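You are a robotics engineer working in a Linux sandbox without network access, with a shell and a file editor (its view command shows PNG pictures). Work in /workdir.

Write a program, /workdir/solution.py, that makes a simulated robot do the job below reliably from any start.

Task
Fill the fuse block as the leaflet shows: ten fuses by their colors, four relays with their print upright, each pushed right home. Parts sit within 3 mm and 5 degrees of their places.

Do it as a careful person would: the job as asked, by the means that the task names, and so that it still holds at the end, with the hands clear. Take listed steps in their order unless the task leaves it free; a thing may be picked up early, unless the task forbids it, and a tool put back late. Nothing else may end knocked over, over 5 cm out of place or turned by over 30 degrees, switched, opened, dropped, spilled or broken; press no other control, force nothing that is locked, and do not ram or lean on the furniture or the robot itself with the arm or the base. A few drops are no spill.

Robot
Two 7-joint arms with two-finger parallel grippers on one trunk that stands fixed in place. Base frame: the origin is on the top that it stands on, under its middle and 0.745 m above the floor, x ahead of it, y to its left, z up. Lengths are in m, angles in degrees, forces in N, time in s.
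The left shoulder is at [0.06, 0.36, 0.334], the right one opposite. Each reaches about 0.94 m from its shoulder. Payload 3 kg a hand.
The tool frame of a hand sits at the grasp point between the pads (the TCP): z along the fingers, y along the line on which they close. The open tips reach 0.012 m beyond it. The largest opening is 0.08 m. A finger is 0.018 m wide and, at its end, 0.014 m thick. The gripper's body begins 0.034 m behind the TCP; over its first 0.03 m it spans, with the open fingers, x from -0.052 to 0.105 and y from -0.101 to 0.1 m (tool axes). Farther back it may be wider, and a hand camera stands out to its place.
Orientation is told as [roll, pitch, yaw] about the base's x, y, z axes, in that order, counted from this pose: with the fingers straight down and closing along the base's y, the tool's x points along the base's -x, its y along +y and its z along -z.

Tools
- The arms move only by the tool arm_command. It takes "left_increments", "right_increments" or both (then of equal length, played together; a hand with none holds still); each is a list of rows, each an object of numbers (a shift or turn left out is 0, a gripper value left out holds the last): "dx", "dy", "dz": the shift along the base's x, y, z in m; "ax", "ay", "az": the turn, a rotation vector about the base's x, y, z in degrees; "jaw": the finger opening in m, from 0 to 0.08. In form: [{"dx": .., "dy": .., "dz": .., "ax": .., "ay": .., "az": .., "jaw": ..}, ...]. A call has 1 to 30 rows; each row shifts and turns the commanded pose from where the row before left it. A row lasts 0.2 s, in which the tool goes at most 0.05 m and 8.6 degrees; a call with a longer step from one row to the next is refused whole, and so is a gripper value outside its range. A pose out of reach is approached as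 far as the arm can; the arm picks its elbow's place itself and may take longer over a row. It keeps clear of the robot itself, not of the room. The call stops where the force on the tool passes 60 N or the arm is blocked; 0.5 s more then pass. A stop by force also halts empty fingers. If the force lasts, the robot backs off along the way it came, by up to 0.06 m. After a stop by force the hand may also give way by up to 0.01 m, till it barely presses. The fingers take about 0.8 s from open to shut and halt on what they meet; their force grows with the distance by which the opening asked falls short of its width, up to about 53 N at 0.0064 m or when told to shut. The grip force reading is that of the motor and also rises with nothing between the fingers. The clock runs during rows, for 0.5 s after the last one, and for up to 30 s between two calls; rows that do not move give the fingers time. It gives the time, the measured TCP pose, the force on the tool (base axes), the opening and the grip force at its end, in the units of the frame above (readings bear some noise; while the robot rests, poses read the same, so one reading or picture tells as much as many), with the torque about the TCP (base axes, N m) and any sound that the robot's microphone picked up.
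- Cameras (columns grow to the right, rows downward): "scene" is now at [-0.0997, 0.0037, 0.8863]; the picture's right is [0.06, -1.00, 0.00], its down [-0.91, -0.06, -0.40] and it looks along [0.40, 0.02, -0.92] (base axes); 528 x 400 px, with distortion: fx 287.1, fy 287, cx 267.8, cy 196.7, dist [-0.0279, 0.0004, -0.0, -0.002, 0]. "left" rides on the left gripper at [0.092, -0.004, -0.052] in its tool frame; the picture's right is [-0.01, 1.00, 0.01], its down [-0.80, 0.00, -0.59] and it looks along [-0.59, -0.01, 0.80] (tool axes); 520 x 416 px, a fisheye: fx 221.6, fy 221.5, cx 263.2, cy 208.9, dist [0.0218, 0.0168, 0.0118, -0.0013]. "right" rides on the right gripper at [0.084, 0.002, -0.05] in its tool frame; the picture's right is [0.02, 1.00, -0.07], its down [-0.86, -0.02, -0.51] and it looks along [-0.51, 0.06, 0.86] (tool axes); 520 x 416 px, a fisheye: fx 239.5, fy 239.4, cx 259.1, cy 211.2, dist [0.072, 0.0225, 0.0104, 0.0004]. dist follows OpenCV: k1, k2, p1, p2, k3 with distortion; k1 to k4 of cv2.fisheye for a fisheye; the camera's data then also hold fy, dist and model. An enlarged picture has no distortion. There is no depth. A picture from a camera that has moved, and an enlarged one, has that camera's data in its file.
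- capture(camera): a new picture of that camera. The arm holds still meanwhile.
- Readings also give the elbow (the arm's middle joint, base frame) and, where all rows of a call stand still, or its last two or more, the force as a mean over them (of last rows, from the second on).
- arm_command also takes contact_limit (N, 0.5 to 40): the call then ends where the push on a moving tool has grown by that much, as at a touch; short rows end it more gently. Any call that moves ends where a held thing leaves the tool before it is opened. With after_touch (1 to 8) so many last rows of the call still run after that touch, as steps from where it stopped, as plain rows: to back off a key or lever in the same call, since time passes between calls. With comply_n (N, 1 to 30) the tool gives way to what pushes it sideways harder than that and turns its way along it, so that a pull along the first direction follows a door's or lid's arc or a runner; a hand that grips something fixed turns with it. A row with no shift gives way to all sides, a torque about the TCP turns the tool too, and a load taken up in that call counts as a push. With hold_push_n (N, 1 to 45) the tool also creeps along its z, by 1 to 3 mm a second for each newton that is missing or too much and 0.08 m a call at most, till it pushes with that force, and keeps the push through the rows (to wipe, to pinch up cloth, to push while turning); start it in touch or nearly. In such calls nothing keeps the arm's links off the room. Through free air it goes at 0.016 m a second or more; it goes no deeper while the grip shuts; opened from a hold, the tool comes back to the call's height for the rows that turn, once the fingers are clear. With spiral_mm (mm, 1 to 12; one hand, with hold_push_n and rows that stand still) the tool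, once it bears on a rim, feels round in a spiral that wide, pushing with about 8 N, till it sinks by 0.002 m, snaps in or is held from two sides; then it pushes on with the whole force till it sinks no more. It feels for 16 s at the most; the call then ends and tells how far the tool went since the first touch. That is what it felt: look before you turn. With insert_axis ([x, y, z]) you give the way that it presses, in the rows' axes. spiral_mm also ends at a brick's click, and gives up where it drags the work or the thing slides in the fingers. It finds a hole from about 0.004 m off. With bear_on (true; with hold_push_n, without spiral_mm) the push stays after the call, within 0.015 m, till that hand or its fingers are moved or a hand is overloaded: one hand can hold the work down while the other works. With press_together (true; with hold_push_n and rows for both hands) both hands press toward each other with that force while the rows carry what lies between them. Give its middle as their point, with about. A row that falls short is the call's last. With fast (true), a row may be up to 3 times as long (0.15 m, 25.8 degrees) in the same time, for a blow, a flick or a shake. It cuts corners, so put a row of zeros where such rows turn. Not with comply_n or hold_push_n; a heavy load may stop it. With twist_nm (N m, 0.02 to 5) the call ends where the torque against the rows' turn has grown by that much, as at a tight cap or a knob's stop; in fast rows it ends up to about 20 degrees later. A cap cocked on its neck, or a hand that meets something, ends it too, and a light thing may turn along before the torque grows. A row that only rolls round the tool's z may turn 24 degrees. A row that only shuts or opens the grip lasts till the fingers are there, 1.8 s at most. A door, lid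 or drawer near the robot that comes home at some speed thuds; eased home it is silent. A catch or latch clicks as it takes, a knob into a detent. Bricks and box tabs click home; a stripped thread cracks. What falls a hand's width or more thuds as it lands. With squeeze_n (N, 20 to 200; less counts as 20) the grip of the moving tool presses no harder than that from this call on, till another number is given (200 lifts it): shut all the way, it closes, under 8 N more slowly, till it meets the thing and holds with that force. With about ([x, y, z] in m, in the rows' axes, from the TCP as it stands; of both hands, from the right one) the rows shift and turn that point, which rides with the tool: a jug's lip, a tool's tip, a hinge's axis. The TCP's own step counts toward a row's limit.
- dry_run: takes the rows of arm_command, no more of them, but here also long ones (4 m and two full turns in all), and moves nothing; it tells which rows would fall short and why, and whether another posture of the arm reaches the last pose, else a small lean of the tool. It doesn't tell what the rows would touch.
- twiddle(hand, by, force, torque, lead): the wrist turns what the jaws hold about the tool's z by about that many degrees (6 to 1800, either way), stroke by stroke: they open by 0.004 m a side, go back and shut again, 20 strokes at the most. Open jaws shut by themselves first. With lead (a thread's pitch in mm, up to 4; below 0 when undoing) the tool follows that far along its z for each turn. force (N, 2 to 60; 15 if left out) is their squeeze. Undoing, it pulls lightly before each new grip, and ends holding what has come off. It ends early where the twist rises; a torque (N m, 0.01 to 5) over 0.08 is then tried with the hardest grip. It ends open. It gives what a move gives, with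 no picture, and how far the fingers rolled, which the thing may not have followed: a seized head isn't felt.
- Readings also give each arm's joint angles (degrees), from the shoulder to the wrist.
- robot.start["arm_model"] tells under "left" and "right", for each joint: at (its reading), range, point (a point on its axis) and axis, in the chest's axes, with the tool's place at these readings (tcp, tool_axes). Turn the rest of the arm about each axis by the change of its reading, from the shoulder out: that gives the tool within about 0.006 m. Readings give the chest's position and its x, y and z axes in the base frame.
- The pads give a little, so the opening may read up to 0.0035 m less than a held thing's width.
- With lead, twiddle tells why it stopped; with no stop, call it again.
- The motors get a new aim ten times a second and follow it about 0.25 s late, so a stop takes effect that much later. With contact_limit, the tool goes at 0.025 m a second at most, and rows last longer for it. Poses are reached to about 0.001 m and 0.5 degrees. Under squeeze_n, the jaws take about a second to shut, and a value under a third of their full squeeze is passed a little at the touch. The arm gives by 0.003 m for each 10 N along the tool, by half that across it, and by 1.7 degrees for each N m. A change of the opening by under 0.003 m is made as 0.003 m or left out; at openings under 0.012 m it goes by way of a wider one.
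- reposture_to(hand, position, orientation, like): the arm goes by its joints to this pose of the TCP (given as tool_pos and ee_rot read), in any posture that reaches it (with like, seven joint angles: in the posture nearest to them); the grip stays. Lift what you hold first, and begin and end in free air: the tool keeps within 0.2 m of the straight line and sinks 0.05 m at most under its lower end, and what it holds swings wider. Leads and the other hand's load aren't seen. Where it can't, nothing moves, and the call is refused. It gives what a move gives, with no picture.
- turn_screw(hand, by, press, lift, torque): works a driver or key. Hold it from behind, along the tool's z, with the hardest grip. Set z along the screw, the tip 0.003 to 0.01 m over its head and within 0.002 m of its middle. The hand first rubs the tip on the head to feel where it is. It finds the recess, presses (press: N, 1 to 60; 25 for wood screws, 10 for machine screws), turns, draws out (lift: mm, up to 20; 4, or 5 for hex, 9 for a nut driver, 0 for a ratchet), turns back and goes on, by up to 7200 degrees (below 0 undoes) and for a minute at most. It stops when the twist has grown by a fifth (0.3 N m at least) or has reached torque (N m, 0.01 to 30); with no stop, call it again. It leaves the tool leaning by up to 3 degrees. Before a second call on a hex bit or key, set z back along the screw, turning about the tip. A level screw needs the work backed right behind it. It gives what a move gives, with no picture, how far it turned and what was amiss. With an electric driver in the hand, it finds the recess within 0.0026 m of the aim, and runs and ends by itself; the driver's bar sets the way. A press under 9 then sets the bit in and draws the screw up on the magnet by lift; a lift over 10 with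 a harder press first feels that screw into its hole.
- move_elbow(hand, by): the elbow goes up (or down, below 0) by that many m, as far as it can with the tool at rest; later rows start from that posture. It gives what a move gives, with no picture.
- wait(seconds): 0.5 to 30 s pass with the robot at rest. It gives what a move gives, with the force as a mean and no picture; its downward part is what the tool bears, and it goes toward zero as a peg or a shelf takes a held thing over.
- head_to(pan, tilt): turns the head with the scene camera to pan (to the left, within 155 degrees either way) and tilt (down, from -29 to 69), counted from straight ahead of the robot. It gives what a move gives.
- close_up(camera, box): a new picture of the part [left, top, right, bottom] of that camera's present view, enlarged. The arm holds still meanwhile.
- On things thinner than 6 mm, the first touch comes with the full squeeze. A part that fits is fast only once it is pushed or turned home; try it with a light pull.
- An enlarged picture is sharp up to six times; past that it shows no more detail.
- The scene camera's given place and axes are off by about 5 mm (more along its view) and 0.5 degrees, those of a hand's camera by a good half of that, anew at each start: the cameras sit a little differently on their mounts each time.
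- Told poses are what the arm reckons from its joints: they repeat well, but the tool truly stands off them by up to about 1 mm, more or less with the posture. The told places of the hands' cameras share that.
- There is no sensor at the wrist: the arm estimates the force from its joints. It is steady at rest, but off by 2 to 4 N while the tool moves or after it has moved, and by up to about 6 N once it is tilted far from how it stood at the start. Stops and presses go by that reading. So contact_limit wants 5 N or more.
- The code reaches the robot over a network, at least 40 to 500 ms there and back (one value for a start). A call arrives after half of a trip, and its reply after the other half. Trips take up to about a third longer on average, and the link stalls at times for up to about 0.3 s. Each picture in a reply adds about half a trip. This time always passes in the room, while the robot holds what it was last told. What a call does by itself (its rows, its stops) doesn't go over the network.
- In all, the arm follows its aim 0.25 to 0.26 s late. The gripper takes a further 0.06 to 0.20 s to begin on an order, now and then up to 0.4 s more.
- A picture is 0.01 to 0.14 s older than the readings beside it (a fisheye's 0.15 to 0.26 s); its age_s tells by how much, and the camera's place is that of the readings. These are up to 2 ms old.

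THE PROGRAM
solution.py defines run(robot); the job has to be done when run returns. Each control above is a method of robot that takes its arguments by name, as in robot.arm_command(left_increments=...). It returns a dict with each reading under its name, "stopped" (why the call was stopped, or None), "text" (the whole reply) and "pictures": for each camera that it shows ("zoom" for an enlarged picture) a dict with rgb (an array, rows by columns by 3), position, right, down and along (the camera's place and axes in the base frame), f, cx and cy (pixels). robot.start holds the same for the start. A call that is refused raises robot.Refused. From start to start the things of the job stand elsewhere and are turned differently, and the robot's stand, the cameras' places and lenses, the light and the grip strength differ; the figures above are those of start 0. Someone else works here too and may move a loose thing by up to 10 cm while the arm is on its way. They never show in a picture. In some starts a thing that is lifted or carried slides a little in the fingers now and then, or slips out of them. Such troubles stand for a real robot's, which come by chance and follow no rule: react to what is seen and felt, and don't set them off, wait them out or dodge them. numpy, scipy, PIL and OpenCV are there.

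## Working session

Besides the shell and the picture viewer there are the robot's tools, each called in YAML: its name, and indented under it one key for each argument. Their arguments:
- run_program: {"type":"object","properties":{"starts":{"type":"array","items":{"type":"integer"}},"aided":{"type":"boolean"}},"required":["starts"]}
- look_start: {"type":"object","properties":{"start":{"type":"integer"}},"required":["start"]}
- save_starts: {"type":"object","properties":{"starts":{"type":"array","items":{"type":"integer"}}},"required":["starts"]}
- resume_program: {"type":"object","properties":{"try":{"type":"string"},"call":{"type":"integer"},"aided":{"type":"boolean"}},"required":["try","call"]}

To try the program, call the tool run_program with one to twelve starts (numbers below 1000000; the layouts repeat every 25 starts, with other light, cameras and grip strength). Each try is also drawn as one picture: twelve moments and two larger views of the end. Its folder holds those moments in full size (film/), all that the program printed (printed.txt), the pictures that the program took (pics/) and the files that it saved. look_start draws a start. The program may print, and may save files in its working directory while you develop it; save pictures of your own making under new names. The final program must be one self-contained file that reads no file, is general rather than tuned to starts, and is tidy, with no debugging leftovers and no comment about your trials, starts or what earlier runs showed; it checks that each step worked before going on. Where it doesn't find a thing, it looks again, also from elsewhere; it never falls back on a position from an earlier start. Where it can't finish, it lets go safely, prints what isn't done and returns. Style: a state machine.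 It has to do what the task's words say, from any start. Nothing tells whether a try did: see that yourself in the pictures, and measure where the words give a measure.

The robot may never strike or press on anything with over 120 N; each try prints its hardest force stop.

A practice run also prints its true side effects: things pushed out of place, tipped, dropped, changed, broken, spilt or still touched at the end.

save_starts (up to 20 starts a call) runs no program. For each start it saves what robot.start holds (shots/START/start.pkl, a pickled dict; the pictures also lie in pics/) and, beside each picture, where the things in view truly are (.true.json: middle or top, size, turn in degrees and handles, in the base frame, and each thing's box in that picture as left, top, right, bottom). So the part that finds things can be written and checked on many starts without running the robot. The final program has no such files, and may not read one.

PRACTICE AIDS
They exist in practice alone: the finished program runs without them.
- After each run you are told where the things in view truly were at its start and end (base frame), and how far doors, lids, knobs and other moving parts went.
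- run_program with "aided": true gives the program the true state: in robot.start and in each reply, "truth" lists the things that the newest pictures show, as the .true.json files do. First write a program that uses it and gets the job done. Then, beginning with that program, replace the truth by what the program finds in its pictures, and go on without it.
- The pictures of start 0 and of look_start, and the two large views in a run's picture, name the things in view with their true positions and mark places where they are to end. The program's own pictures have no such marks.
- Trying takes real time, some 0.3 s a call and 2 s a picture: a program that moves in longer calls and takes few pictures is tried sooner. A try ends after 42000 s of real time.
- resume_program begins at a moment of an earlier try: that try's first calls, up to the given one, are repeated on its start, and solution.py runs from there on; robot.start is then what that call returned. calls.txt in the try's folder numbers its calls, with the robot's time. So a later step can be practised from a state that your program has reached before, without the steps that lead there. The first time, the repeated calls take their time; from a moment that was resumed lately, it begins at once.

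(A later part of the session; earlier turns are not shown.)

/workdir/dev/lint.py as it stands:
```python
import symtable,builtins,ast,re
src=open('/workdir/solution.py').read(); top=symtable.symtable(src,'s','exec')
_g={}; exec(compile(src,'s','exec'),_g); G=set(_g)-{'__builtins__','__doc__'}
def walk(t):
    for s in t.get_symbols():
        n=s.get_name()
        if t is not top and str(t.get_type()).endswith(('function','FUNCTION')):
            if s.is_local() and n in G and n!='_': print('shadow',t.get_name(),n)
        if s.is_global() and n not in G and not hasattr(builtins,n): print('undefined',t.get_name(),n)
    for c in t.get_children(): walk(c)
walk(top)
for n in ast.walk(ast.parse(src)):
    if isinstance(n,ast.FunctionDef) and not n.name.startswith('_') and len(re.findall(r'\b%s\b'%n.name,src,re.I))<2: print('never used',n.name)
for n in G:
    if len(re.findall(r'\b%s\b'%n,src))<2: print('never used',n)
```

run_program:
  starts: [2,11,6]
  aided: true

```text
start 2: the program ran to its end; ended at 19156 s after 11547 calls; force stops 4, the hardest at 80 N; side effects: stat nut1 was pushed out of place; picture: runs/019_start2/film.png
truly, at the start (base frame, m): maxi fuse middle [0.287, -0.148, -0.004], turned 98.0 degrees; maxi fuse middle [0.116, -0.196, -0.004], turned 150.0 degrees; maxi fuse middle [0.185, -0.287, -0.004], turned 69.0 degrees; maxi fuse middle [0.226, -0.227, -0.004], turned 12.0 degrees; maxi fuse middle [0.183, -0.416, -0.004], turned -26.0 degrees; maxi fuse middle [0.343, -0.203, -0.004], turned 28.0 degrees; maxi fuse middle [0.365, -0.326, 0.013], turned -179.0 degrees; maxi fuse middle [0.364, -0.279, 0.013], turned 1.0 degrees; maxi fuse middle [0.364, -0.303, 0.013], turned 1.0 degrees; maxi fuse middle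 [0.365, -0.35, 0.013], turned -179.0 degrees; cube relay middle [0.204, -0.62, 0.005], turned 18.0 degrees; cube relay middle [0.125, -0.672, 0.005], turned -45.0 degrees; cube relay middle [0.198, -0.565, 0.005], turned -86.0 degrees; cube relay middle [0.366, -0.788, 0.016], turned -176.0 degrees; leaflet middle [0.64, 0.117, 0.127], turned -91.0 degrees; outlet nut middle [0.48, 0.017, -0.003], turned -58.0 degrees
truly, at the end (base frame, m): maxi fuse middle [0.123, -0.122, -0.004], turned -150.0 degrees; maxi fuse middle [0.419, -0.181, -0.004], turned 180.0 degrees; maxi fuse middle [0.356, -0.179, -0.004], turned -120.0 degrees; maxi fuse middle [0.195, -0.174, -0.004], turned -60.0 degrees; maxi fuse middle [0.18, -0.692, -0.004], turned 180.0 degrees; maxi fuse middle [0.236, -0.126, -0.004], turned 90.0 degrees; maxi fuse middle [0.296, -0.403, 0.034], turned 179.0 degrees; maxi fuse middle [0.281, -0.193, -0.004], turned -180.0 degrees; maxi fuse middle [0.293, -0.59, 0.034], turned 179.0 degrees; maxi fuse middle [0.296, -0.444, 0.034], turned 179.0 degrees; cube relay middle [0.349, -0.524, 0.037], turned -1.0 degrees; cube relay middle [0.505, -0.258, 0.012], turned -112.0 degrees; cube relay middle [0.348, -0.577, 0.037], turned -1.0 degrees; cube relay middle [0.197, -0.083, 0.005], turned -150.0 degrees; relay holder middle [0.343, -0.757, 0.0], turned -101.0 degrees; leaflet middle [0.559, -0.463, 0.127], turned -92.0 degrees
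Not done: relay 1 from the left; relay 2 from the left; fuse 2 from the left; fuse 5 from the left; fuse 9 from the left; fuse 4 from the left; fuse 7 from the left; fuse 8 from the left; fuse 6 from the left

start 11: the program ran to its end; ended at 1575 s after 806 calls; force stops 0; side effects: none; picture: runs/019_start11/film.png
truly, at the start (base frame, m): maxi fuse middle [0.303, 0.098, 0.013], turned 167.0 degrees; maxi fuse middle [0.249, 0.14, 0.013], turned 163.0 degrees; maxi fuse middle [0.256, 0.163, 0.013], turned 163.0 degrees; maxi fuse middle [0.425, -0.12, -0.004], turned -132.0 degrees; maxi fuse middle [0.253, 0.005, -0.004], turned 45.0 degrees; maxi fuse middle [0.536, 0.023, -0.004], turned -39.0 degrees; maxi fuse middle [0.475, -0.018, -0.004], turned 137.0 degrees; maxi fuse middle [0.242, 0.116, 0.013], turned 163.0 degrees; maxi fuse middle [0.397, 0.044, -0.004], turned -172.0 degrees; maxi fuse middle [0.411, -0.042, -0.004], turned -134.0 degrees; cube relay middle [0.136, -0.203, 0.005], turned 156.0 degrees; cube relay middle [0.173, -0.303, 0.005], turned -112.0 degrees; cube relay middle [0.414, -0.362, 0.005], turned 63.0 degrees; cube relay middle [0.388, -0.44, 0.005], turned 161.0 degrees; leaflet middle [0.567, -0.283, 0.128], turned -98.0 degrees; relay holder middle [0.265, -0.368, 0.0], turned -97.0 degrees
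truly, at the end (base frame, m): maxi fuse middle [0.275, -0.072, 0.035], turned 174.0 degrees; maxi fuse middle [0.26, -0.221, 0.035], turned 174.0 degrees; maxi fuse middle [0.269, -0.136, 0.035], turned -6.0 degrees; maxi fuse middle [0.271, -0.115, 0.035], turned 174.0 degrees; maxi fuse middle [0.264, -0.179, 0.038], turned 174.0 degrees; maxi fuse middle [0.277, -0.051, 0.035], turned 174.0 degrees; maxi fuse middle [0.262, -0.2, 0.035], turned 174.0 degrees; maxi fuse middle [0.266, -0.158, 0.035], turned 174.0 degrees; maxi fuse middle [0.273, -0.094, 0.035], turned 174.0 degrees; maxi fuse middle [0.258, -0.243, 0.035], turned 174.0 degrees; cube relay middle [0.321, -0.18, 0.038], turned -6.0 degrees; cube relay middle [0.332, -0.071, 0.038], turned -6.0 degrees; cube relay middle [0.315, -0.234, 0.038], turned -6.0 degrees; cube relay middle [0.326, -0.126, 0.038], turned -6.0 degrees; scrap dish middle [0.357, 0.64, 0.006], turned -51.0 degrees; carrier gasket middle [0.51, 0.684, -0.005], turned -50.0 degrees
Not done: fuse 7 from the left

start 6: the program ran to its end; ended at 2038 s after 1090 calls; force stops 1, the hardest at 65 N; side effects: none; picture: runs/019_start6/film.png
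truly, at the start (base frame, m): maxi fuse middle [0.088, 0.141, -0.004], turned 3.0 degrees; maxi fuse middle [0.165, 0.229, -0.004], turned 178.0 degrees; maxi fuse middle [0.298, 0.175, 0.013], turned -168.0 degrees; maxi fuse middle [0.128, 0.04, -0.004], turned 48.0 degrees; maxi fuse middle [0.067, 0.05, -0.004], turned -86.0 degrees; maxi fuse middle [0.234, 0.168, 0.013], turned 7.0 degrees; maxi fuse middle [0.26, 0.269, -0.004], turned -13.0 degrees; maxi fuse middle [0.292, 0.224, 0.013], turned 7.0 degrees; maxi fuse middle [0.301, 0.151, 0.013], turned -168.0 degrees; maxi fuse middle [0.322, 0.096, -0.004], turned 13.0 degrees; cube relay middle [0.235, -0.237, 0.005], turned -119.0 degrees; cube relay middle [0.158, -0.227, 0.005], turned -49.0 degrees; cube relay middle [0.404, -0.212, 0.016], turned 62.0 degrees; cube relay middle [0.268, -0.303, 0.005], turned 166.0 degrees; leaflet middle [0.562, -0.025, 0.134], turned -73.0 degrees; leaflet middle [0.536, 0.606, 0.134], turned -83.0 degrees
truly, at the end (base frame, m): maxi fuse middle [0.274, -0.038, 0.035], turned -173.0 degrees; maxi fuse middle [0.283, -0.124, 0.035], turned -173.0 degrees; maxi fuse middle [0.266, 0.026, 0.035], turned -173.0 degrees; maxi fuse middle [0.278, -0.081, 0.035], turned -173.0 degrees; maxi fuse middle [0.271, -0.017, 0.035], turned -173.0 degrees; maxi fuse middle [0.264, 0.047, 0.035], turned 7.0 degrees; maxi fuse middle [0.281, -0.102, 0.035], turned -173.0 degrees; maxi fuse middle [0.276, -0.06, 0.035], turned 7.0 degrees; maxi fuse middle [0.286, -0.145, 0.035], turned -173.0 degrees; maxi fuse middle [0.269, 0.004, 0.035], turned -173.0 degrees; cube relay middle [0.334, -0.07, 0.038], turned 6.0 degrees; cube relay middle [0.321, 0.039, 0.039], turned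 7.0 degrees; cube relay middle [0.341, -0.124, 0.038], turned 7.0 degrees; cube relay middle [0.328, -0.015, 0.038], turned 7.0 degrees; water outlet middle [0.333, 0.625, 0.016], turned -67.0 degrees; leaflet middle [0.536, 0.606, 0.134], turned -83.0 degrees
Done: all fuses and relays are right home.
```

```bash
cd /workdir
for s in 2 11 6; do echo "--- $s"; grep -E '^TROUBLE' runs/019_start$s/log.txt | cut -c1-150 | sort | uniq -c; grep wall runs/019_start$s/log.txt | tail -1; done; grep -E "^(PLAN|TROUBLE|INSERTED)" runs/019_start2/log.txt | cut -c1-130 | head -60
```

```text
--- 2
      1 TROUBLE INSERT the right arm stopped on its way: stopped (right hand): the held thing left the tool; the commanded pose is now the measured one
      2 TROUBLE LAY something lies where the part was to go
      1 TROUBLE LAY stopped in row 4 (left hand): the held thing left the tool; the commanded pose is now the measured one
      2 TROUBLE LAY the left arm stopped on its way: stopped (left hand): the held thing left the tool; the commanded pose is now the measured one
      1 TROUBLE PICK stopped in row 4 (left hand): the held thing left the tool; the commanded pose is now the measured one
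      1 TROUBLE PICK stopped in row 7 (right hand): the held thing left the tool; the commanded pose is now the measured one
      2 TROUBLE PICK stopped in row 8 (left hand): the held thing left the tool; the commanded pose is now the measured one
      2 TROUBLE PICK stopped in row 8 (right hand): the held thing left the tool; the commanded pose is now the measured one
      2 TROUBLE PICK the fuse isn't where it was seen
      1 TROUBLE PICK the right arm has no clear way
      1 TROUBLE RECOVER stopped in row 2 (left hand): the force on the tool passed its limit at 74 N (the readings are from after the stop); the commanded pos
      3 TROUBLE SURVEY the left arm stopped on its way: None
      1 TROUBLE SURVEY the left arm stopped on its way: stopped (left hand): the force on the tool passed its limit at 76 N (the readings are from after the s
      1 TROUBLE SURVEY the left arm stopped on its way: stopped (left hand): the force on the tool passed its limit at 79 N (the readings are from after the s
      1 TROUBLE SURVEY the left arm stopped on its way: stopped (left hand): the force on the tool passed its limit at 80 N (the readings are from after the s
   #11544 close_up right [165, 115, 351, 302] wall 21407 cpu 3645
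--- 11
   #805 close_up right [170, 114, 359, 303] wall 1687 cpu 89
--- 6
      1 TROUBLE INSERT the fuse has slid in the fingers
      1 TROUBLE LAY stopped in row 5 (right hand): the held thing left the tool; the commanded pose is now the measured one
   #1083 close_up right [183, 123, 347, 288] wall 2231 cpu 176
PLAN relay 4 from the left early move right 4.2 [ 0.198 -0.569  0.005] [0. 0. 0.]
PLAN fuse 4 from the left early wipe right 27.5 [ 0.18  -0.421 -0.005] [-0.  -0.1  0. ]
PLAN fuse 4 from the left early wipe right 10.9 [ 0.181 -0.519 -0.005] [-0.025 -0.003  0.   ]
PLAN relay 1 from the left  move left 2.8 [ 0.422 -0.177  0.003] [0. 0. 0.]
PLAN relay 1 from the left  move right 4.5 [ 0.129 -0.675  0.005] [0. 0. 0.]
PLAN relay 1 from the left  move left 2.8 [ 0.42  -0.177  0.004] [0. 0. 0.]
PLAN relay 1 from the left  move left 2.8 [ 0.419 -0.176  0.004] [0. 0. 0.]
PLAN relay 1 from the left  move left 2.8 [ 0.418 -0.177  0.004] [0. 0. 0.]
PLAN relay 1 from the left  move left 2.8 [ 0.419 -0.178  0.004] [0. 0. 0.]
PLAN relay 1 from the left  move left 2.9 [ 0.149 -0.115  0.005] [0. 0. 0.]
PLAN relay 1 from the left  move left 2.9 [ 0.208 -0.108  0.004] [0. 0. 0.]
PLAN relay 1 from the left  move left 2.9 [ 0.21  -0.106  0.005] [0. 0. 0.]
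PLAN relay 1 from the left  move left 2.9 [ 0.151 -0.115  0.005] [0. 0. 0.]
PLAN relay 1 from the left  move left 2.9 [ 0.209 -0.105  0.005] [0. 0. 0.]
PLAN relay 1 from the left  move left 2.8 [ 0.369 -0.125  0.004] [0. 0. 0.]
PLAN relay 1 from the left  move left 2.8 [ 0.415 -0.189  0.004] [0. 0. 0.]
TROUBLE PICK stopped in row 4 (left hand): the held thing left the tool; the commanded pose is now the measured one
PLAN relay 1 from the left  move right 3.1 [ 0.415 -0.189  0.005] [0. 0. 0.]
PLAN relay 1 from the left  move left 2.9 [ 0.419 -0.177  0.005] [0. 0. 0.]
PLAN relay 1 from the left  move left 2.8 [ 0.369 -0.127  0.004] [0. 0. 0.]
TROUBLE PICK stopped in row 8 (left hand): the held thing left the tool; the commanded pose is now the measured one
PLAN relay 2 from the left  move right 2.8 [ 0.366 -0.787  0.021] [0. 0. 0.]
PLAN relay 2 from the left  move left 2.8 [ 0.42  -0.177  0.013] [0. 0. 0.]
PLAN relay 2 from the left  fit right 2.0 [ 0.211 -0.106  0.014] [0. 0. 0.]
TROUBLE INSERT the right arm stopped on its way: stopped (right hand): the held thing left the tool; the commanded pose is now the
PLAN relay 3 from the left  move right 4.3 [ 0.209 -0.619  0.004] [0. 0. 0.]
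TROUBLE SURVEY the left arm stopped on its way: stopped (left hand): the force on the tool passed its limit at 79 N (the readings 
PLAN relay 2 from the left  move right 3.9 [ 0.359 -0.291  0.035] [0. 0. 0.]
PLAN relay 3 from the left  fit left 1.7 [ 0.419 -0.177  0.004] [0. 0. 0.]
INSERTED True [-0.1 -0.2  9. ]
PLAN relay 4 from the left  fit left 0.9 [ 0.5   -0.168  0.004] [0. 0. 0.]
TROUBLE PICK stopped in row 8 (left hand): the held thing left the tool; the commanded pose is now the measured one
TROUBLE SURVEY the left arm stopped on its way: stopped (left hand): the force on the tool passed its limit at 76 N (the readings 
PLAN relay 4 from the left  move right 4.0 [ 0.482 -0.093  0.005] [0. 0. 0.]
PLAN relay 4 from the left  fit left 1.4 [ 0.409 -0.127  0.005] [0. 0. 0.]
INSERTED True [ 1.  -1.3  8.1]
PLAN fuse 2 from the left  move left 4.4 [ 0.293 -0.147 -0.006] [0. 0. 0.]
PLAN fuse 2 from the left  move left 4.3 [ 0.38  -0.126 -0.004] [0. 0. 0.]
PLAN fuse 2 from the left  move left 3.3 [ 0.419 -0.176 -0.005] [0. 0. 0.]
PLAN fuse 2 from the left  move left 3.8 [ 0.119 -0.191 -0.005] [0. 0. 0.]
PLAN relay 2 from the left  move right 3.8 [ 0.36  -0.291  0.035] [0. 0. 0.]
TROUBLE PICK the right arm has no clear way
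PLAN fuse 2 from the left  move left 2.9 [ 0.489 -0.166 -0.005] [0. 0. 0.]
PLAN relay 2 from the left  move left 5.0 [ 0.359 -0.291  0.035] [0. 0. 0.]
PLAN relay 2 from the left  move left 2.9 [ 0.181 -0.157  0.004] [0. 0. 0.]
PLAN relay 2 from the left  move left 2.8 [ 0.239 -0.125  0.005] [0. 0. 0.]
PLAN relay 2 from the left  move left 2.8 [ 0.378 -0.125  0.004] [0. 0. 0.]
PLAN relay 2 from the left  move left 2.8 [ 0.319 -0.126  0.004] [0. 0. 0.]
PLAN relay 2 from the left  move left 2.8 [ 0.238 -0.128  0.004] [0. 0. 0.]
PLAN relay 2 from the left  move left 3.0 [ 0.239 -0.128  0.005] [0. 0. 0.]
PLAN relay 2 from the left  move left 2.9 [ 0.188 -0.088  0.004] [0. 0. 0.]
PLAN relay 2 from the left  move left 2.8 [ 0.24  -0.126  0.004] [0. 0. 0.]
PLAN relay 2 from the left  move left 2.8 [ 0.378 -0.124  0.005] [0. 0. 0.]
PLAN relay 2 from the left  move left 2.9 [ 0.19  -0.085  0.004] [0. 0. 0.]
PLAN fuse 2 from the left  move right 2.9 [ 0.468 -0.146 -0.005] [0. 0. 0.]
PLAN fuse 2 from the left  move right 2.9 [ 0.46  -0.136 -0.004] [0. 0. 0.]
TROUBLE PICK stopped in row 7 (right hand): the held thing left the tool; the commanded pose is now the measured one
PLAN fuse 2 from the left  move left 3.0 [ 0.346 -0.208 -0.005] [0. 0. 0.]
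PLAN fuse 2 from the left  move left 3.0 [ 0.409 -0.166 -0.005] [0. 0. 0.]
PLAN fuse 2 from the left  move left 3.0 [ 0.429 -0.207 -0.005] [0. 0. 0.]
```

```bash
cd /workdir; ls dev dev/src; wc -l dev/src/*.py dev/devlog.py; cat dev/build.sh; cat dev/devlog.py; df -h . | tail -1
```

```text
dev:
ba.py
base.py
build.sh
cache_012_start0.pkl
cache_012_start1.pkl
cache_012_start10.pkl
cache_012_start11.pkl
cache_012_start2.pkl
cache_012_start3.pkl
cache_012_start5.pkl
cache_012_start6.pkl
cache_012_start7.pkl
cache_012_start8.pkl
cache_012_start9.pkl
cache_013_start12.pkl
cache_013_start13.pkl
cache_013_start14.pkl
cache_013_start15.pkl
cache_013_start16.pkl
cache_013_start17.pkl
cache_013_start18.pkl
cache_013_start19.pkl
cache_013_start20.pkl
cache_013_start21.pkl
cache_013_start22.pkl
cache_013_start29.pkl
col.pkl
devlog.py
ed.py
exp_handover.py
fake.py
g.py
ins.py
ins2.py
ins3.py
ins4.py
lib.py
lint.py
m0.png
m1.png
m2.png
mont.py
o1
o2
recal.py
recal2.py
refus.py
res0.pkl
res1.pkl
src
src_014
t.png
t0.png
t1.png
t1.py
t10.py
t11.py
t12.py
t13.py
t14.py
t15.py
t16.py
t17.py
t18.py
t19.py
t2.png
t2.py
t20.py
t21.py
t22.py
t23.py
t3.py
t4.py
t5.py
t6.py
t7.py
t8.py
t9.py
tile.py
top.py
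tops.pkl
tr.py
v.py
x_probe.py
x_survey.py

dev/src:
a_geom.py
b_arm.py
c_cam.py
d_rig.py
e_block.py
f_parts.py
g_scene.py
h_plan.py
i_eyes.py
j_job.py
    74 dev/src/a_geom.py
   165 dev/src/b_arm.py
    60 dev/src/c_cam.py
   218 dev/src/d_rig.py
   201 dev/src/e_block.py
   215 dev/src/f_parts.py
   122 dev/src/g_scene.py
   362 dev/src/h_plan.py
   153 dev/src/i_eyes.py
   376 dev/src/j_job.py
    31 dev/devlog.py
  1977 total
#!/bin/sh
# dev build (with logging) or "final"
cd /workdir/dev
if [ "$1" = final ]; then cat src/*.py | grep -v '# DEV$' > ../solution.py; else cat src/*.py devlog.py $1 > ../solution.py; fi
python -m py_compile ../solution.py
python lint.py


# ---- DEV ONLY
import pickle, time
def log(*a):
    with open('log.txt', 'a') as f: _print(*a, file=f)
def _extra(o): return ' | '.join(l.replace('; the commanded pose is now the measured one','').replace('the force on the tool changed by as much as was asked','TOUCH').replace('(the readings are from after the stop)','').replace('tool went since the first touch','went') for l in o['text'].split('\n') if not l.startswith(('left_','right_','left joints','right joints','chest','head','time','stops so far')))
_call = Rig.call
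_n = [0]; _t0 = time.time()
def _logged(self, name, **k):
    t0 = time.time()
    try: o = _call(self, name, **k)
    except Trouble as e:
        log('   REFUSED', name, e, {a: np.round(b, 3).tolist() for a, b in k.items() if a in ('position', 'orientation', 'like', 'box')}); raise
    _n[0] += 1
    h = k.get('hand') or k.get('camera') or ('left' if 'left_increments' in k else 'right')
    if name in ('capture', 'close_up'):
        pic = list(o['pictures'].values())[0]
        pickle.dump(dict(pic=pic, hand=h, now={a: b for a, b in self.now.items() if a not in ('pictures', 'truth', 'arm_model')}, truth=o.get('truth'),
                         err={a: (m.error.p, m.error.R) for a, m in self.mount.items()}), open('p%04d.pkl' % _n[0], 'wb'))
        log('   #%d' % _n[0], name, h, k.get('box', ''), 'wall %d cpu %d' % (time.time() - _t0, time.process_time()))
    elif name == 'dry_run': log('   #%d dry' % _n[0], o['text'])
    else:
        log('   #%d %.1f' % (_n[0], o['time_s']), name[:5], h[0], o[h+'_tool_pos'], o[h+'_ee_rot'], o[h+'_opening'], o[h+'_ft_force'], [int(x) for x in o[h+'_joint angles']],
            'dq %.0f' % abs(np.array(k['like'])-o[h+'_joint angles']).max() if 'like' in k else '', _extra(o))
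    return o
Rig.call = _logged
_print = print
def print(*a):
    log('PRINT', *a)
    if str(a[0]).startswith(('Done', 'Not done')): _print(*a)
/dev/vda        252G   12G   70G  15% /
```

```bash
cd /workdir/dev/src; cat a_geom.py b_arm.py c_cam.py
```

```text
import itertools
from contextlib import contextmanager, suppress
from dataclasses import dataclass, replace
from enum import Enum, auto

import cv2
import numpy as np
from scipy import ndimage
from scipy.optimize import least_squares, linear_sum_assignment
from scipy.spatial.transform import Rotation

MM = 0.001
HANDS = ("left", "right")
OTHER = {"left": "right", "right": "left"}
SIDE = {"left": 1.0, "right": -1.0}
EX, EY, UP = np.eye(3)
FINGERS_DOWN = np.diag([-1.0, 1.0, -1.0])


# ---------------------------------------------------------------- geometry

def unit(v):
    v = np.asarray(v, float)
    return v / np.maximum(np.linalg.norm(v, axis=-1, keepdims=True), 1e-12)


def turn(axis, degrees):
    return Rotation.from_rotvec(np.asarray(axis, float) * degrees, degrees=True).as_matrix()


def rotvec(R):
    return Rotation.from_matrix(R).as_rotvec(degrees=True)


def heading(v):
    return float(np.degrees(np.arctan2(v[1], v[0])))


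def grid(*axes):
    return np.stack(np.meshgrid(*axes, indexing="ij"), -1).reshape(-1, len(axes)).astype(float)


class Pose:
    """A place p and axes R (as columns). a @ b chains poses, a(points) carries points."""

    def __init__(self, p=(0, 0, 0), R=None):
        self.p = np.array(p, float)
        self.R = np.eye(3) if R is None else np.array(R, float)

    def __matmul__(self, other):
        return Pose(self(other.p), self.R @ other.R)

    def __call__(self, points):
        return np.asarray(points, float) @ self.R.T + self.p

    def inverse(self):
        return Pose(-self.p @ self.R, self.R.T)

    def shifted(self, by):
        return Pose(self.p + by, self.R)

    def backed(self, by):
        return self.shifted(-by * self.R[:, 2])

    def toward(self, other, share):
        return Pose(self.p + share * (other.p - self.p), turn(rotvec(other.R @ self.R.T), share) @ self.R)

    def gap(self, other):
        """Distance in metres and angle in degrees to another pose."""
        return np.linalg.norm(other.p - self.p), np.linalg.norm(rotvec(other.R @ self.R.T))


def hand_axes(yaw, pitch=0.0, roll=0.0):
    return Rotation.from_euler("xyz", [roll, pitch, yaw], degrees=True).as_matrix() @ FINGERS_DOWN


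# ---------------------------------------------------------------- model of an arm

class Chain:
    """Kinematics of one arm, and balls that cover its links."""

    def __init__(self, model, chest):
        self.at = np.array(model["at"], float)
        self.low, self.high = np.array(model["range"], float).T
        self.point = chest(model["point"])
        self.axis = unit(model["axis"]) @ chest.R.T
        axes = Rotation.from_matrix(np.array(model["tool_axes"]).T).as_matrix()
        self.tool = chest @ Pose(model["tcp"], axes)
        self.skew = np.cross(np.eye(3)[None], self.axis[:, None])
        self.link, self.centre, self.radius = (np.array(column) for column in zip(*self._balls()))

    def _balls(self):
        P, A = self.point, self.axis
        upper = unit(P[2] - P[1])
        fore = A[4] * np.sign(A[4] @ (P[4] - P[3]))
        for z in np.arange(0.03, P[0][2] - 0.03, 0.04):
            yield 0, [P[0][0], P[0][1], z], 0.075 if z < 0.05 else 0.064
        for s in (-0.065, 0.0, 0.065):
            yield 2, P[1] + s * A[1], 0.066
        for s in (0.07, 0.13, 0.19, 0.25):
            yield 3, P[1] + s * upper, 0.066
        for s in (-0.055, 0.0, 0.055):
            yield 4, P[3] + s * A[3], 0.062
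        for s in (0.32, 0.27, 0.22):
            yield 5, P[4] - s * fore, 0.062
        for s, out in ((0.16, 0.05), (0.11, 0.07), (0.055, 0.075), (0.0, 0.075)):
            yield 5, P[4] - s * fore + out * A[5], 0.05
        yield 6, P[4], 0.056
        for z in (-0.24, -0.2, -0.16, -0.125):
            yield 7, self.tool([0, 0, z]), 0.048
        for y, z in itertools.product(np.linspace(-0.08, 0.08, 7), (-0.054, -0.085, -0.115)):
            yield 7, self.tool([0, y, z]), 0.026
        for x, z, r in ((0.094, -0.067, 0.022), (0.06, -0.08, 0.015), (-0.036, -0.062, 0.024)):
            yield 7, self.tool([x, 0, z]), r
        for y, z in itertools.product((-0.032, 0.0, 0.032), (-0.022, 0.0)):
            yield 7, self.tool([0, y, z]), 0.014

    def _links(self, q):
        """Each link's turn and shift away from the model's posture, for postures q (n, 7)."""
        angle = np.radians(q - self.at)[..., None, None]
        local = np.eye(3) + np.sin(angle) * self.skew + (1 - np.cos(angle)) * (self.skew @ self.skew)
        R = np.empty((len(q), 8, 3, 3))
        t = np.zeros((len(q), 8, 3))
        R[:, 0] = np.eye(3)
        for j in range(7):
            R[:, j + 1] = R[:, j] @ local[:, j]
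            t[:, j + 1] = t[:, j] + (R[:, j] - R[:, j + 1]) @ self.point[j]
        return R, t

    def tools(self, q):
        R, t = self._links(np.atleast_2d(q))
        return R[:, 7] @ self.tool.p + t[:, 7], R[:, 7] @ self.tool.R

    def balls(self, q):
        R, t = self._links(np.atleast_2d(q))
        return np.einsum("nbij,bj->nbi", R[:, self.link], self.centre) + t[:, self.link]

    def solve(self, p, R, q, steps=45):
        """Move postures q till the tool is at places p with axes R. Returns them and which got there."""
        q = np.array(q, float)
        low, high = self.low + JOINT_MARGIN[0], self.high - JOINT_MARGIN[1]
        for step in range(steps + 1):
            turns, shifts = self._links(q)
            tip = turns[:, 7] @ self.tool.p + shifts[:, 7]
            twist = Rotation.from_matrix(R @ (turns[:, 7] @ self.tool.R).transpose(0, 2, 1)).as_rotvec()
            miss = np.hstack([p - tip, 0.25 * twist])
            if step == steps:
                return q, np.linalg.norm(miss, axis=1) < 0.5 * MM
            axis = np.einsum("njab,jb->nja", turns[:, :7], self.axis)
            point = np.einsum("njab,jb->nja", turns[:, :7], self.point) + shifts[:, :7]
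            J = np.concatenate([np.cross(axis, tip[:, None] - point), 0.25 * axis], -1)
            ease = np.clip(low + 20 - q, 0, None) - np.clip(q - high + 20, 0, None)
            ease = np.radians(ease) * (0.2 if step < steps - 6 else 0.0)
            free = J * np.clip(np.minimum(q - low, high - q) / 8, 0.02, 1)[..., None]
            rest = miss - np.einsum("nja,nj->na", J, ease)
            pull = np.linalg.solve(J.transpose(0, 2, 1) @ free + 2e-5 * np.eye(6), rest[..., None])
            dq = np.degrees((free @ pull)[..., 0] + ease)
            q = np.clip(q + dq * np.minimum(1, 20 / (abs(dq).max(1, keepdims=True) + 1e-9)), low, high)

    def seeds(self, p):
        """Postures with the elbow and the wrist turned various ways, roughly facing p."""
        sense = np.sign(self.axis[0][2])
        facing = self.at[0] + sense * (heading(p - self.point[0]) - heading(self.axis[1]) + 90)
        return np.array([[facing + swing, lean, -swing, 130, 0, 50, roll]
                         for swing, lean in ((0, 0), (55, -25), (-55, -25), (55, 25), (-55, 25), (110, -25), (-110, -25))
                         for roll in (-150, -45, 60)])

    def own_gap(self, balls):
        """Least distance between links of this arm that can meet."""
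        gaps = [ball_gap(balls[:, a], self.radius[a], balls[:, b], self.radius[b])
                for a, b in ((self.link <= 2, self.link >= 6), (self.link == 3, self.link == 7),
                             (self.link == 0, self.link == 5))]
        return np.min(gaps, 0)


JOINT_MARGIN = np.array([[6, 6, 6, 34, 6, 30, 8], [6, 6, 6, 3, 6, 8, 8]], float)


def ball_gap(a, ra, b, rb):
    square = (a ** 2).sum(-1)[..., None] + (b ** 2).sum(-1)[..., None, :] - 2 * a @ np.swapaxes(b, -1, -2)
    return (np.sqrt(np.maximum(square, 0)) - ra[:, None] - rb).min((-1, -2))


@dataclass
class Box:
    pose: Pose
    half: np.ndarray

    def distance(self, points):
        out = abs(self.pose.inverse()(points)) - self.half
        return np.linalg.norm(np.maximum(out, 0), axis=-1) + np.minimum(out.max(-1), 0)

    def hides(self, points, eye):
        """Whether the box lies between each point and the eye."""
        start = self.pose.inverse()(points)
        ray = self.pose.inverse()(eye) - start + 1e-12
        ends = np.array([(-self.half - start) / ray, (self.half - start) / ray])
        return np.maximum(ends.min(0).max(-1), 0) < np.minimum(ends.max(0).min(-1), 1)

    def corners(self):
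        return self.pose(grid(*[(-1, 1)] * 3) * self.half)


def box_gaps(poses, pieces, boxes):
    """For a body made of boxes (pieces), at each of some poses: at least this far it is from the other boxes."""
    R = np.array([pose.R for pose in poses])
    middles = np.array([pose([piece.pose.p for piece in pieces]) for pose in poses])
    halves = np.array([piece.half for piece in pieces])
    gaps = np.full(len(poses), 0.05)
    for box in boxes:
        near = np.flatnonzero((box.distance(middles) - np.linalg.norm(halves, axis=1)).min(1) < gaps)
        own = R[near].transpose(0, 2, 1)
        crossed = unit(np.cross(own[:, :, None], box.pose.R.T) + 1e-9).reshape(-1, 9, 3)
        axes = np.hstack([own, np.broadcast_to(box.pose.R.T, own.shape), crossed])
        apart = abs(axes @ (middles[near] - box.pose.p).transpose(0, 2, 1))
        apart -= abs(axes @ R[near]) @ halves.T + abs(axes @ box.pose.R) @ box.half[:, None]
        gaps[near] = np.minimum(gaps[near], apart.max(1).min(1))
    return gaps


def drum(x, y, radius, top):
    half = np.array([radius, radius * np.tan(np.radians(15)), top / 2 + 0.01])
    return [Box(Pose([x, y, top - half[2]], turn(UP, yaw)), half) for yaw in range(0, 180, 30)]


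# The camera mast with its bar and foot, and the room kept round the arms' feet, with their plates.
TRUNK = [Box(Pose([-0.06, 0, 0.55], turn(EY, -8)), np.array([0.03, 0.02, 0.45])),
         Box(Pose([-0.02, 0, 0.05]), np.array([0.086, 0.023, 0.06])),
         *drum(0, 0, 0.052, 0.075),
         *(box for y in (0.36, -0.36) for box in drum(0.06, y, 0.1, 0.09) + drum(0.06, y, 0.086, 0.2)),
         *(Box(Pose([0.03, y, -0.02]), np.array([0.125, 0.092, 0.02])) for y in (0.36, -0.36))]


class Trouble(Exception):
    """A step did not work out."""


class NoWay(Trouble):
    """A move can't be made, and wasn't."""


# ---------------------------------------------------------------- pictures

class Picture:
    """A hand camera's picture. Its place follows the present calibration of that camera."""

    def __init__(self, data, mount):
        self.rgb = data.get("rgb")
        self.f = np.array([data["f"], data.get("fy", data["f"])], float)
        self.c = np.array([data["cx"], data["cy"]], float)
        self.k = np.array(data["dist"], float) if data.get("model") == "fisheye" else None
        axes = np.stack([data["right"], data["down"], data["along"]], 1)
        self.told = Pose(data["position"], Rotation.from_matrix(axes).as_matrix())
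        self.mount = mount

    @property
    def pose(self):
        return self.told @ self.mount.error

    def pixels(self, points, pose=None):
        pose = pose or self.pose
        q = (np.asarray(points, float) - pose.p) @ pose.R
        if self.k is None:
            return self.f * q[..., :2] / np.maximum(q[..., 2:], 1e-4) + self.c
        r = np.maximum(np.hypot(q[..., 0], q[..., 1]), 1e-9)
        angle = np.arctan2(r, q[..., 2])
        bent = angle * np.polyval(np.r_[self.k[::-1], 1], np.minimum(angle, 1.4) ** 2)
        return self.f * q[..., :2] * (bent / r)[..., None] + self.c

    def shows(self, points, border=2):
        uv = self.pixels(points)
        return ((uv >= border) & (uv <= np.array(self.rgb.shape[1::-1]) - 1 - border)).all(-1)

    def sample(self, points):
        return sample(self.rgb, self.pixels(points))


def sample(image, uv):
    """Image values at pixel places uv (..., 2), as floats."""
    shape = uv.shape[:-1]
    places = np.clip(uv, -1e4, 1e4).reshape(-1, shape[-1], 2).astype(np.float32)
    values = cv2.remap(np.asarray(image, np.float32), places, None, cv2.INTER_LINEAR, borderMode=cv2.BORDER_REPLICATE)
    return values.reshape(shape + image.shape[2:])


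class Mount:
    """How a camera sits on its hand: as told, and the error that calibration has found."""

    def __init__(self, data, tool):
        self.error, self.white = Pose(), np.ones(3)
        self.lens = Picture(data, self)
        self.told = tool.inverse() @ self.lens.told

    def tool_for(self, eye, target, yaw):
        """The tool's pose that puts the camera at eye, looking at target."""
        along = unit(np.subtract(target, eye))
        right = turn(UP, yaw) @ EY
        right = unit(right - along * (along @ right))
        return Pose(eye, np.stack([right, np.cross(along, right), along], 1)) @ self.told.inverse()
```

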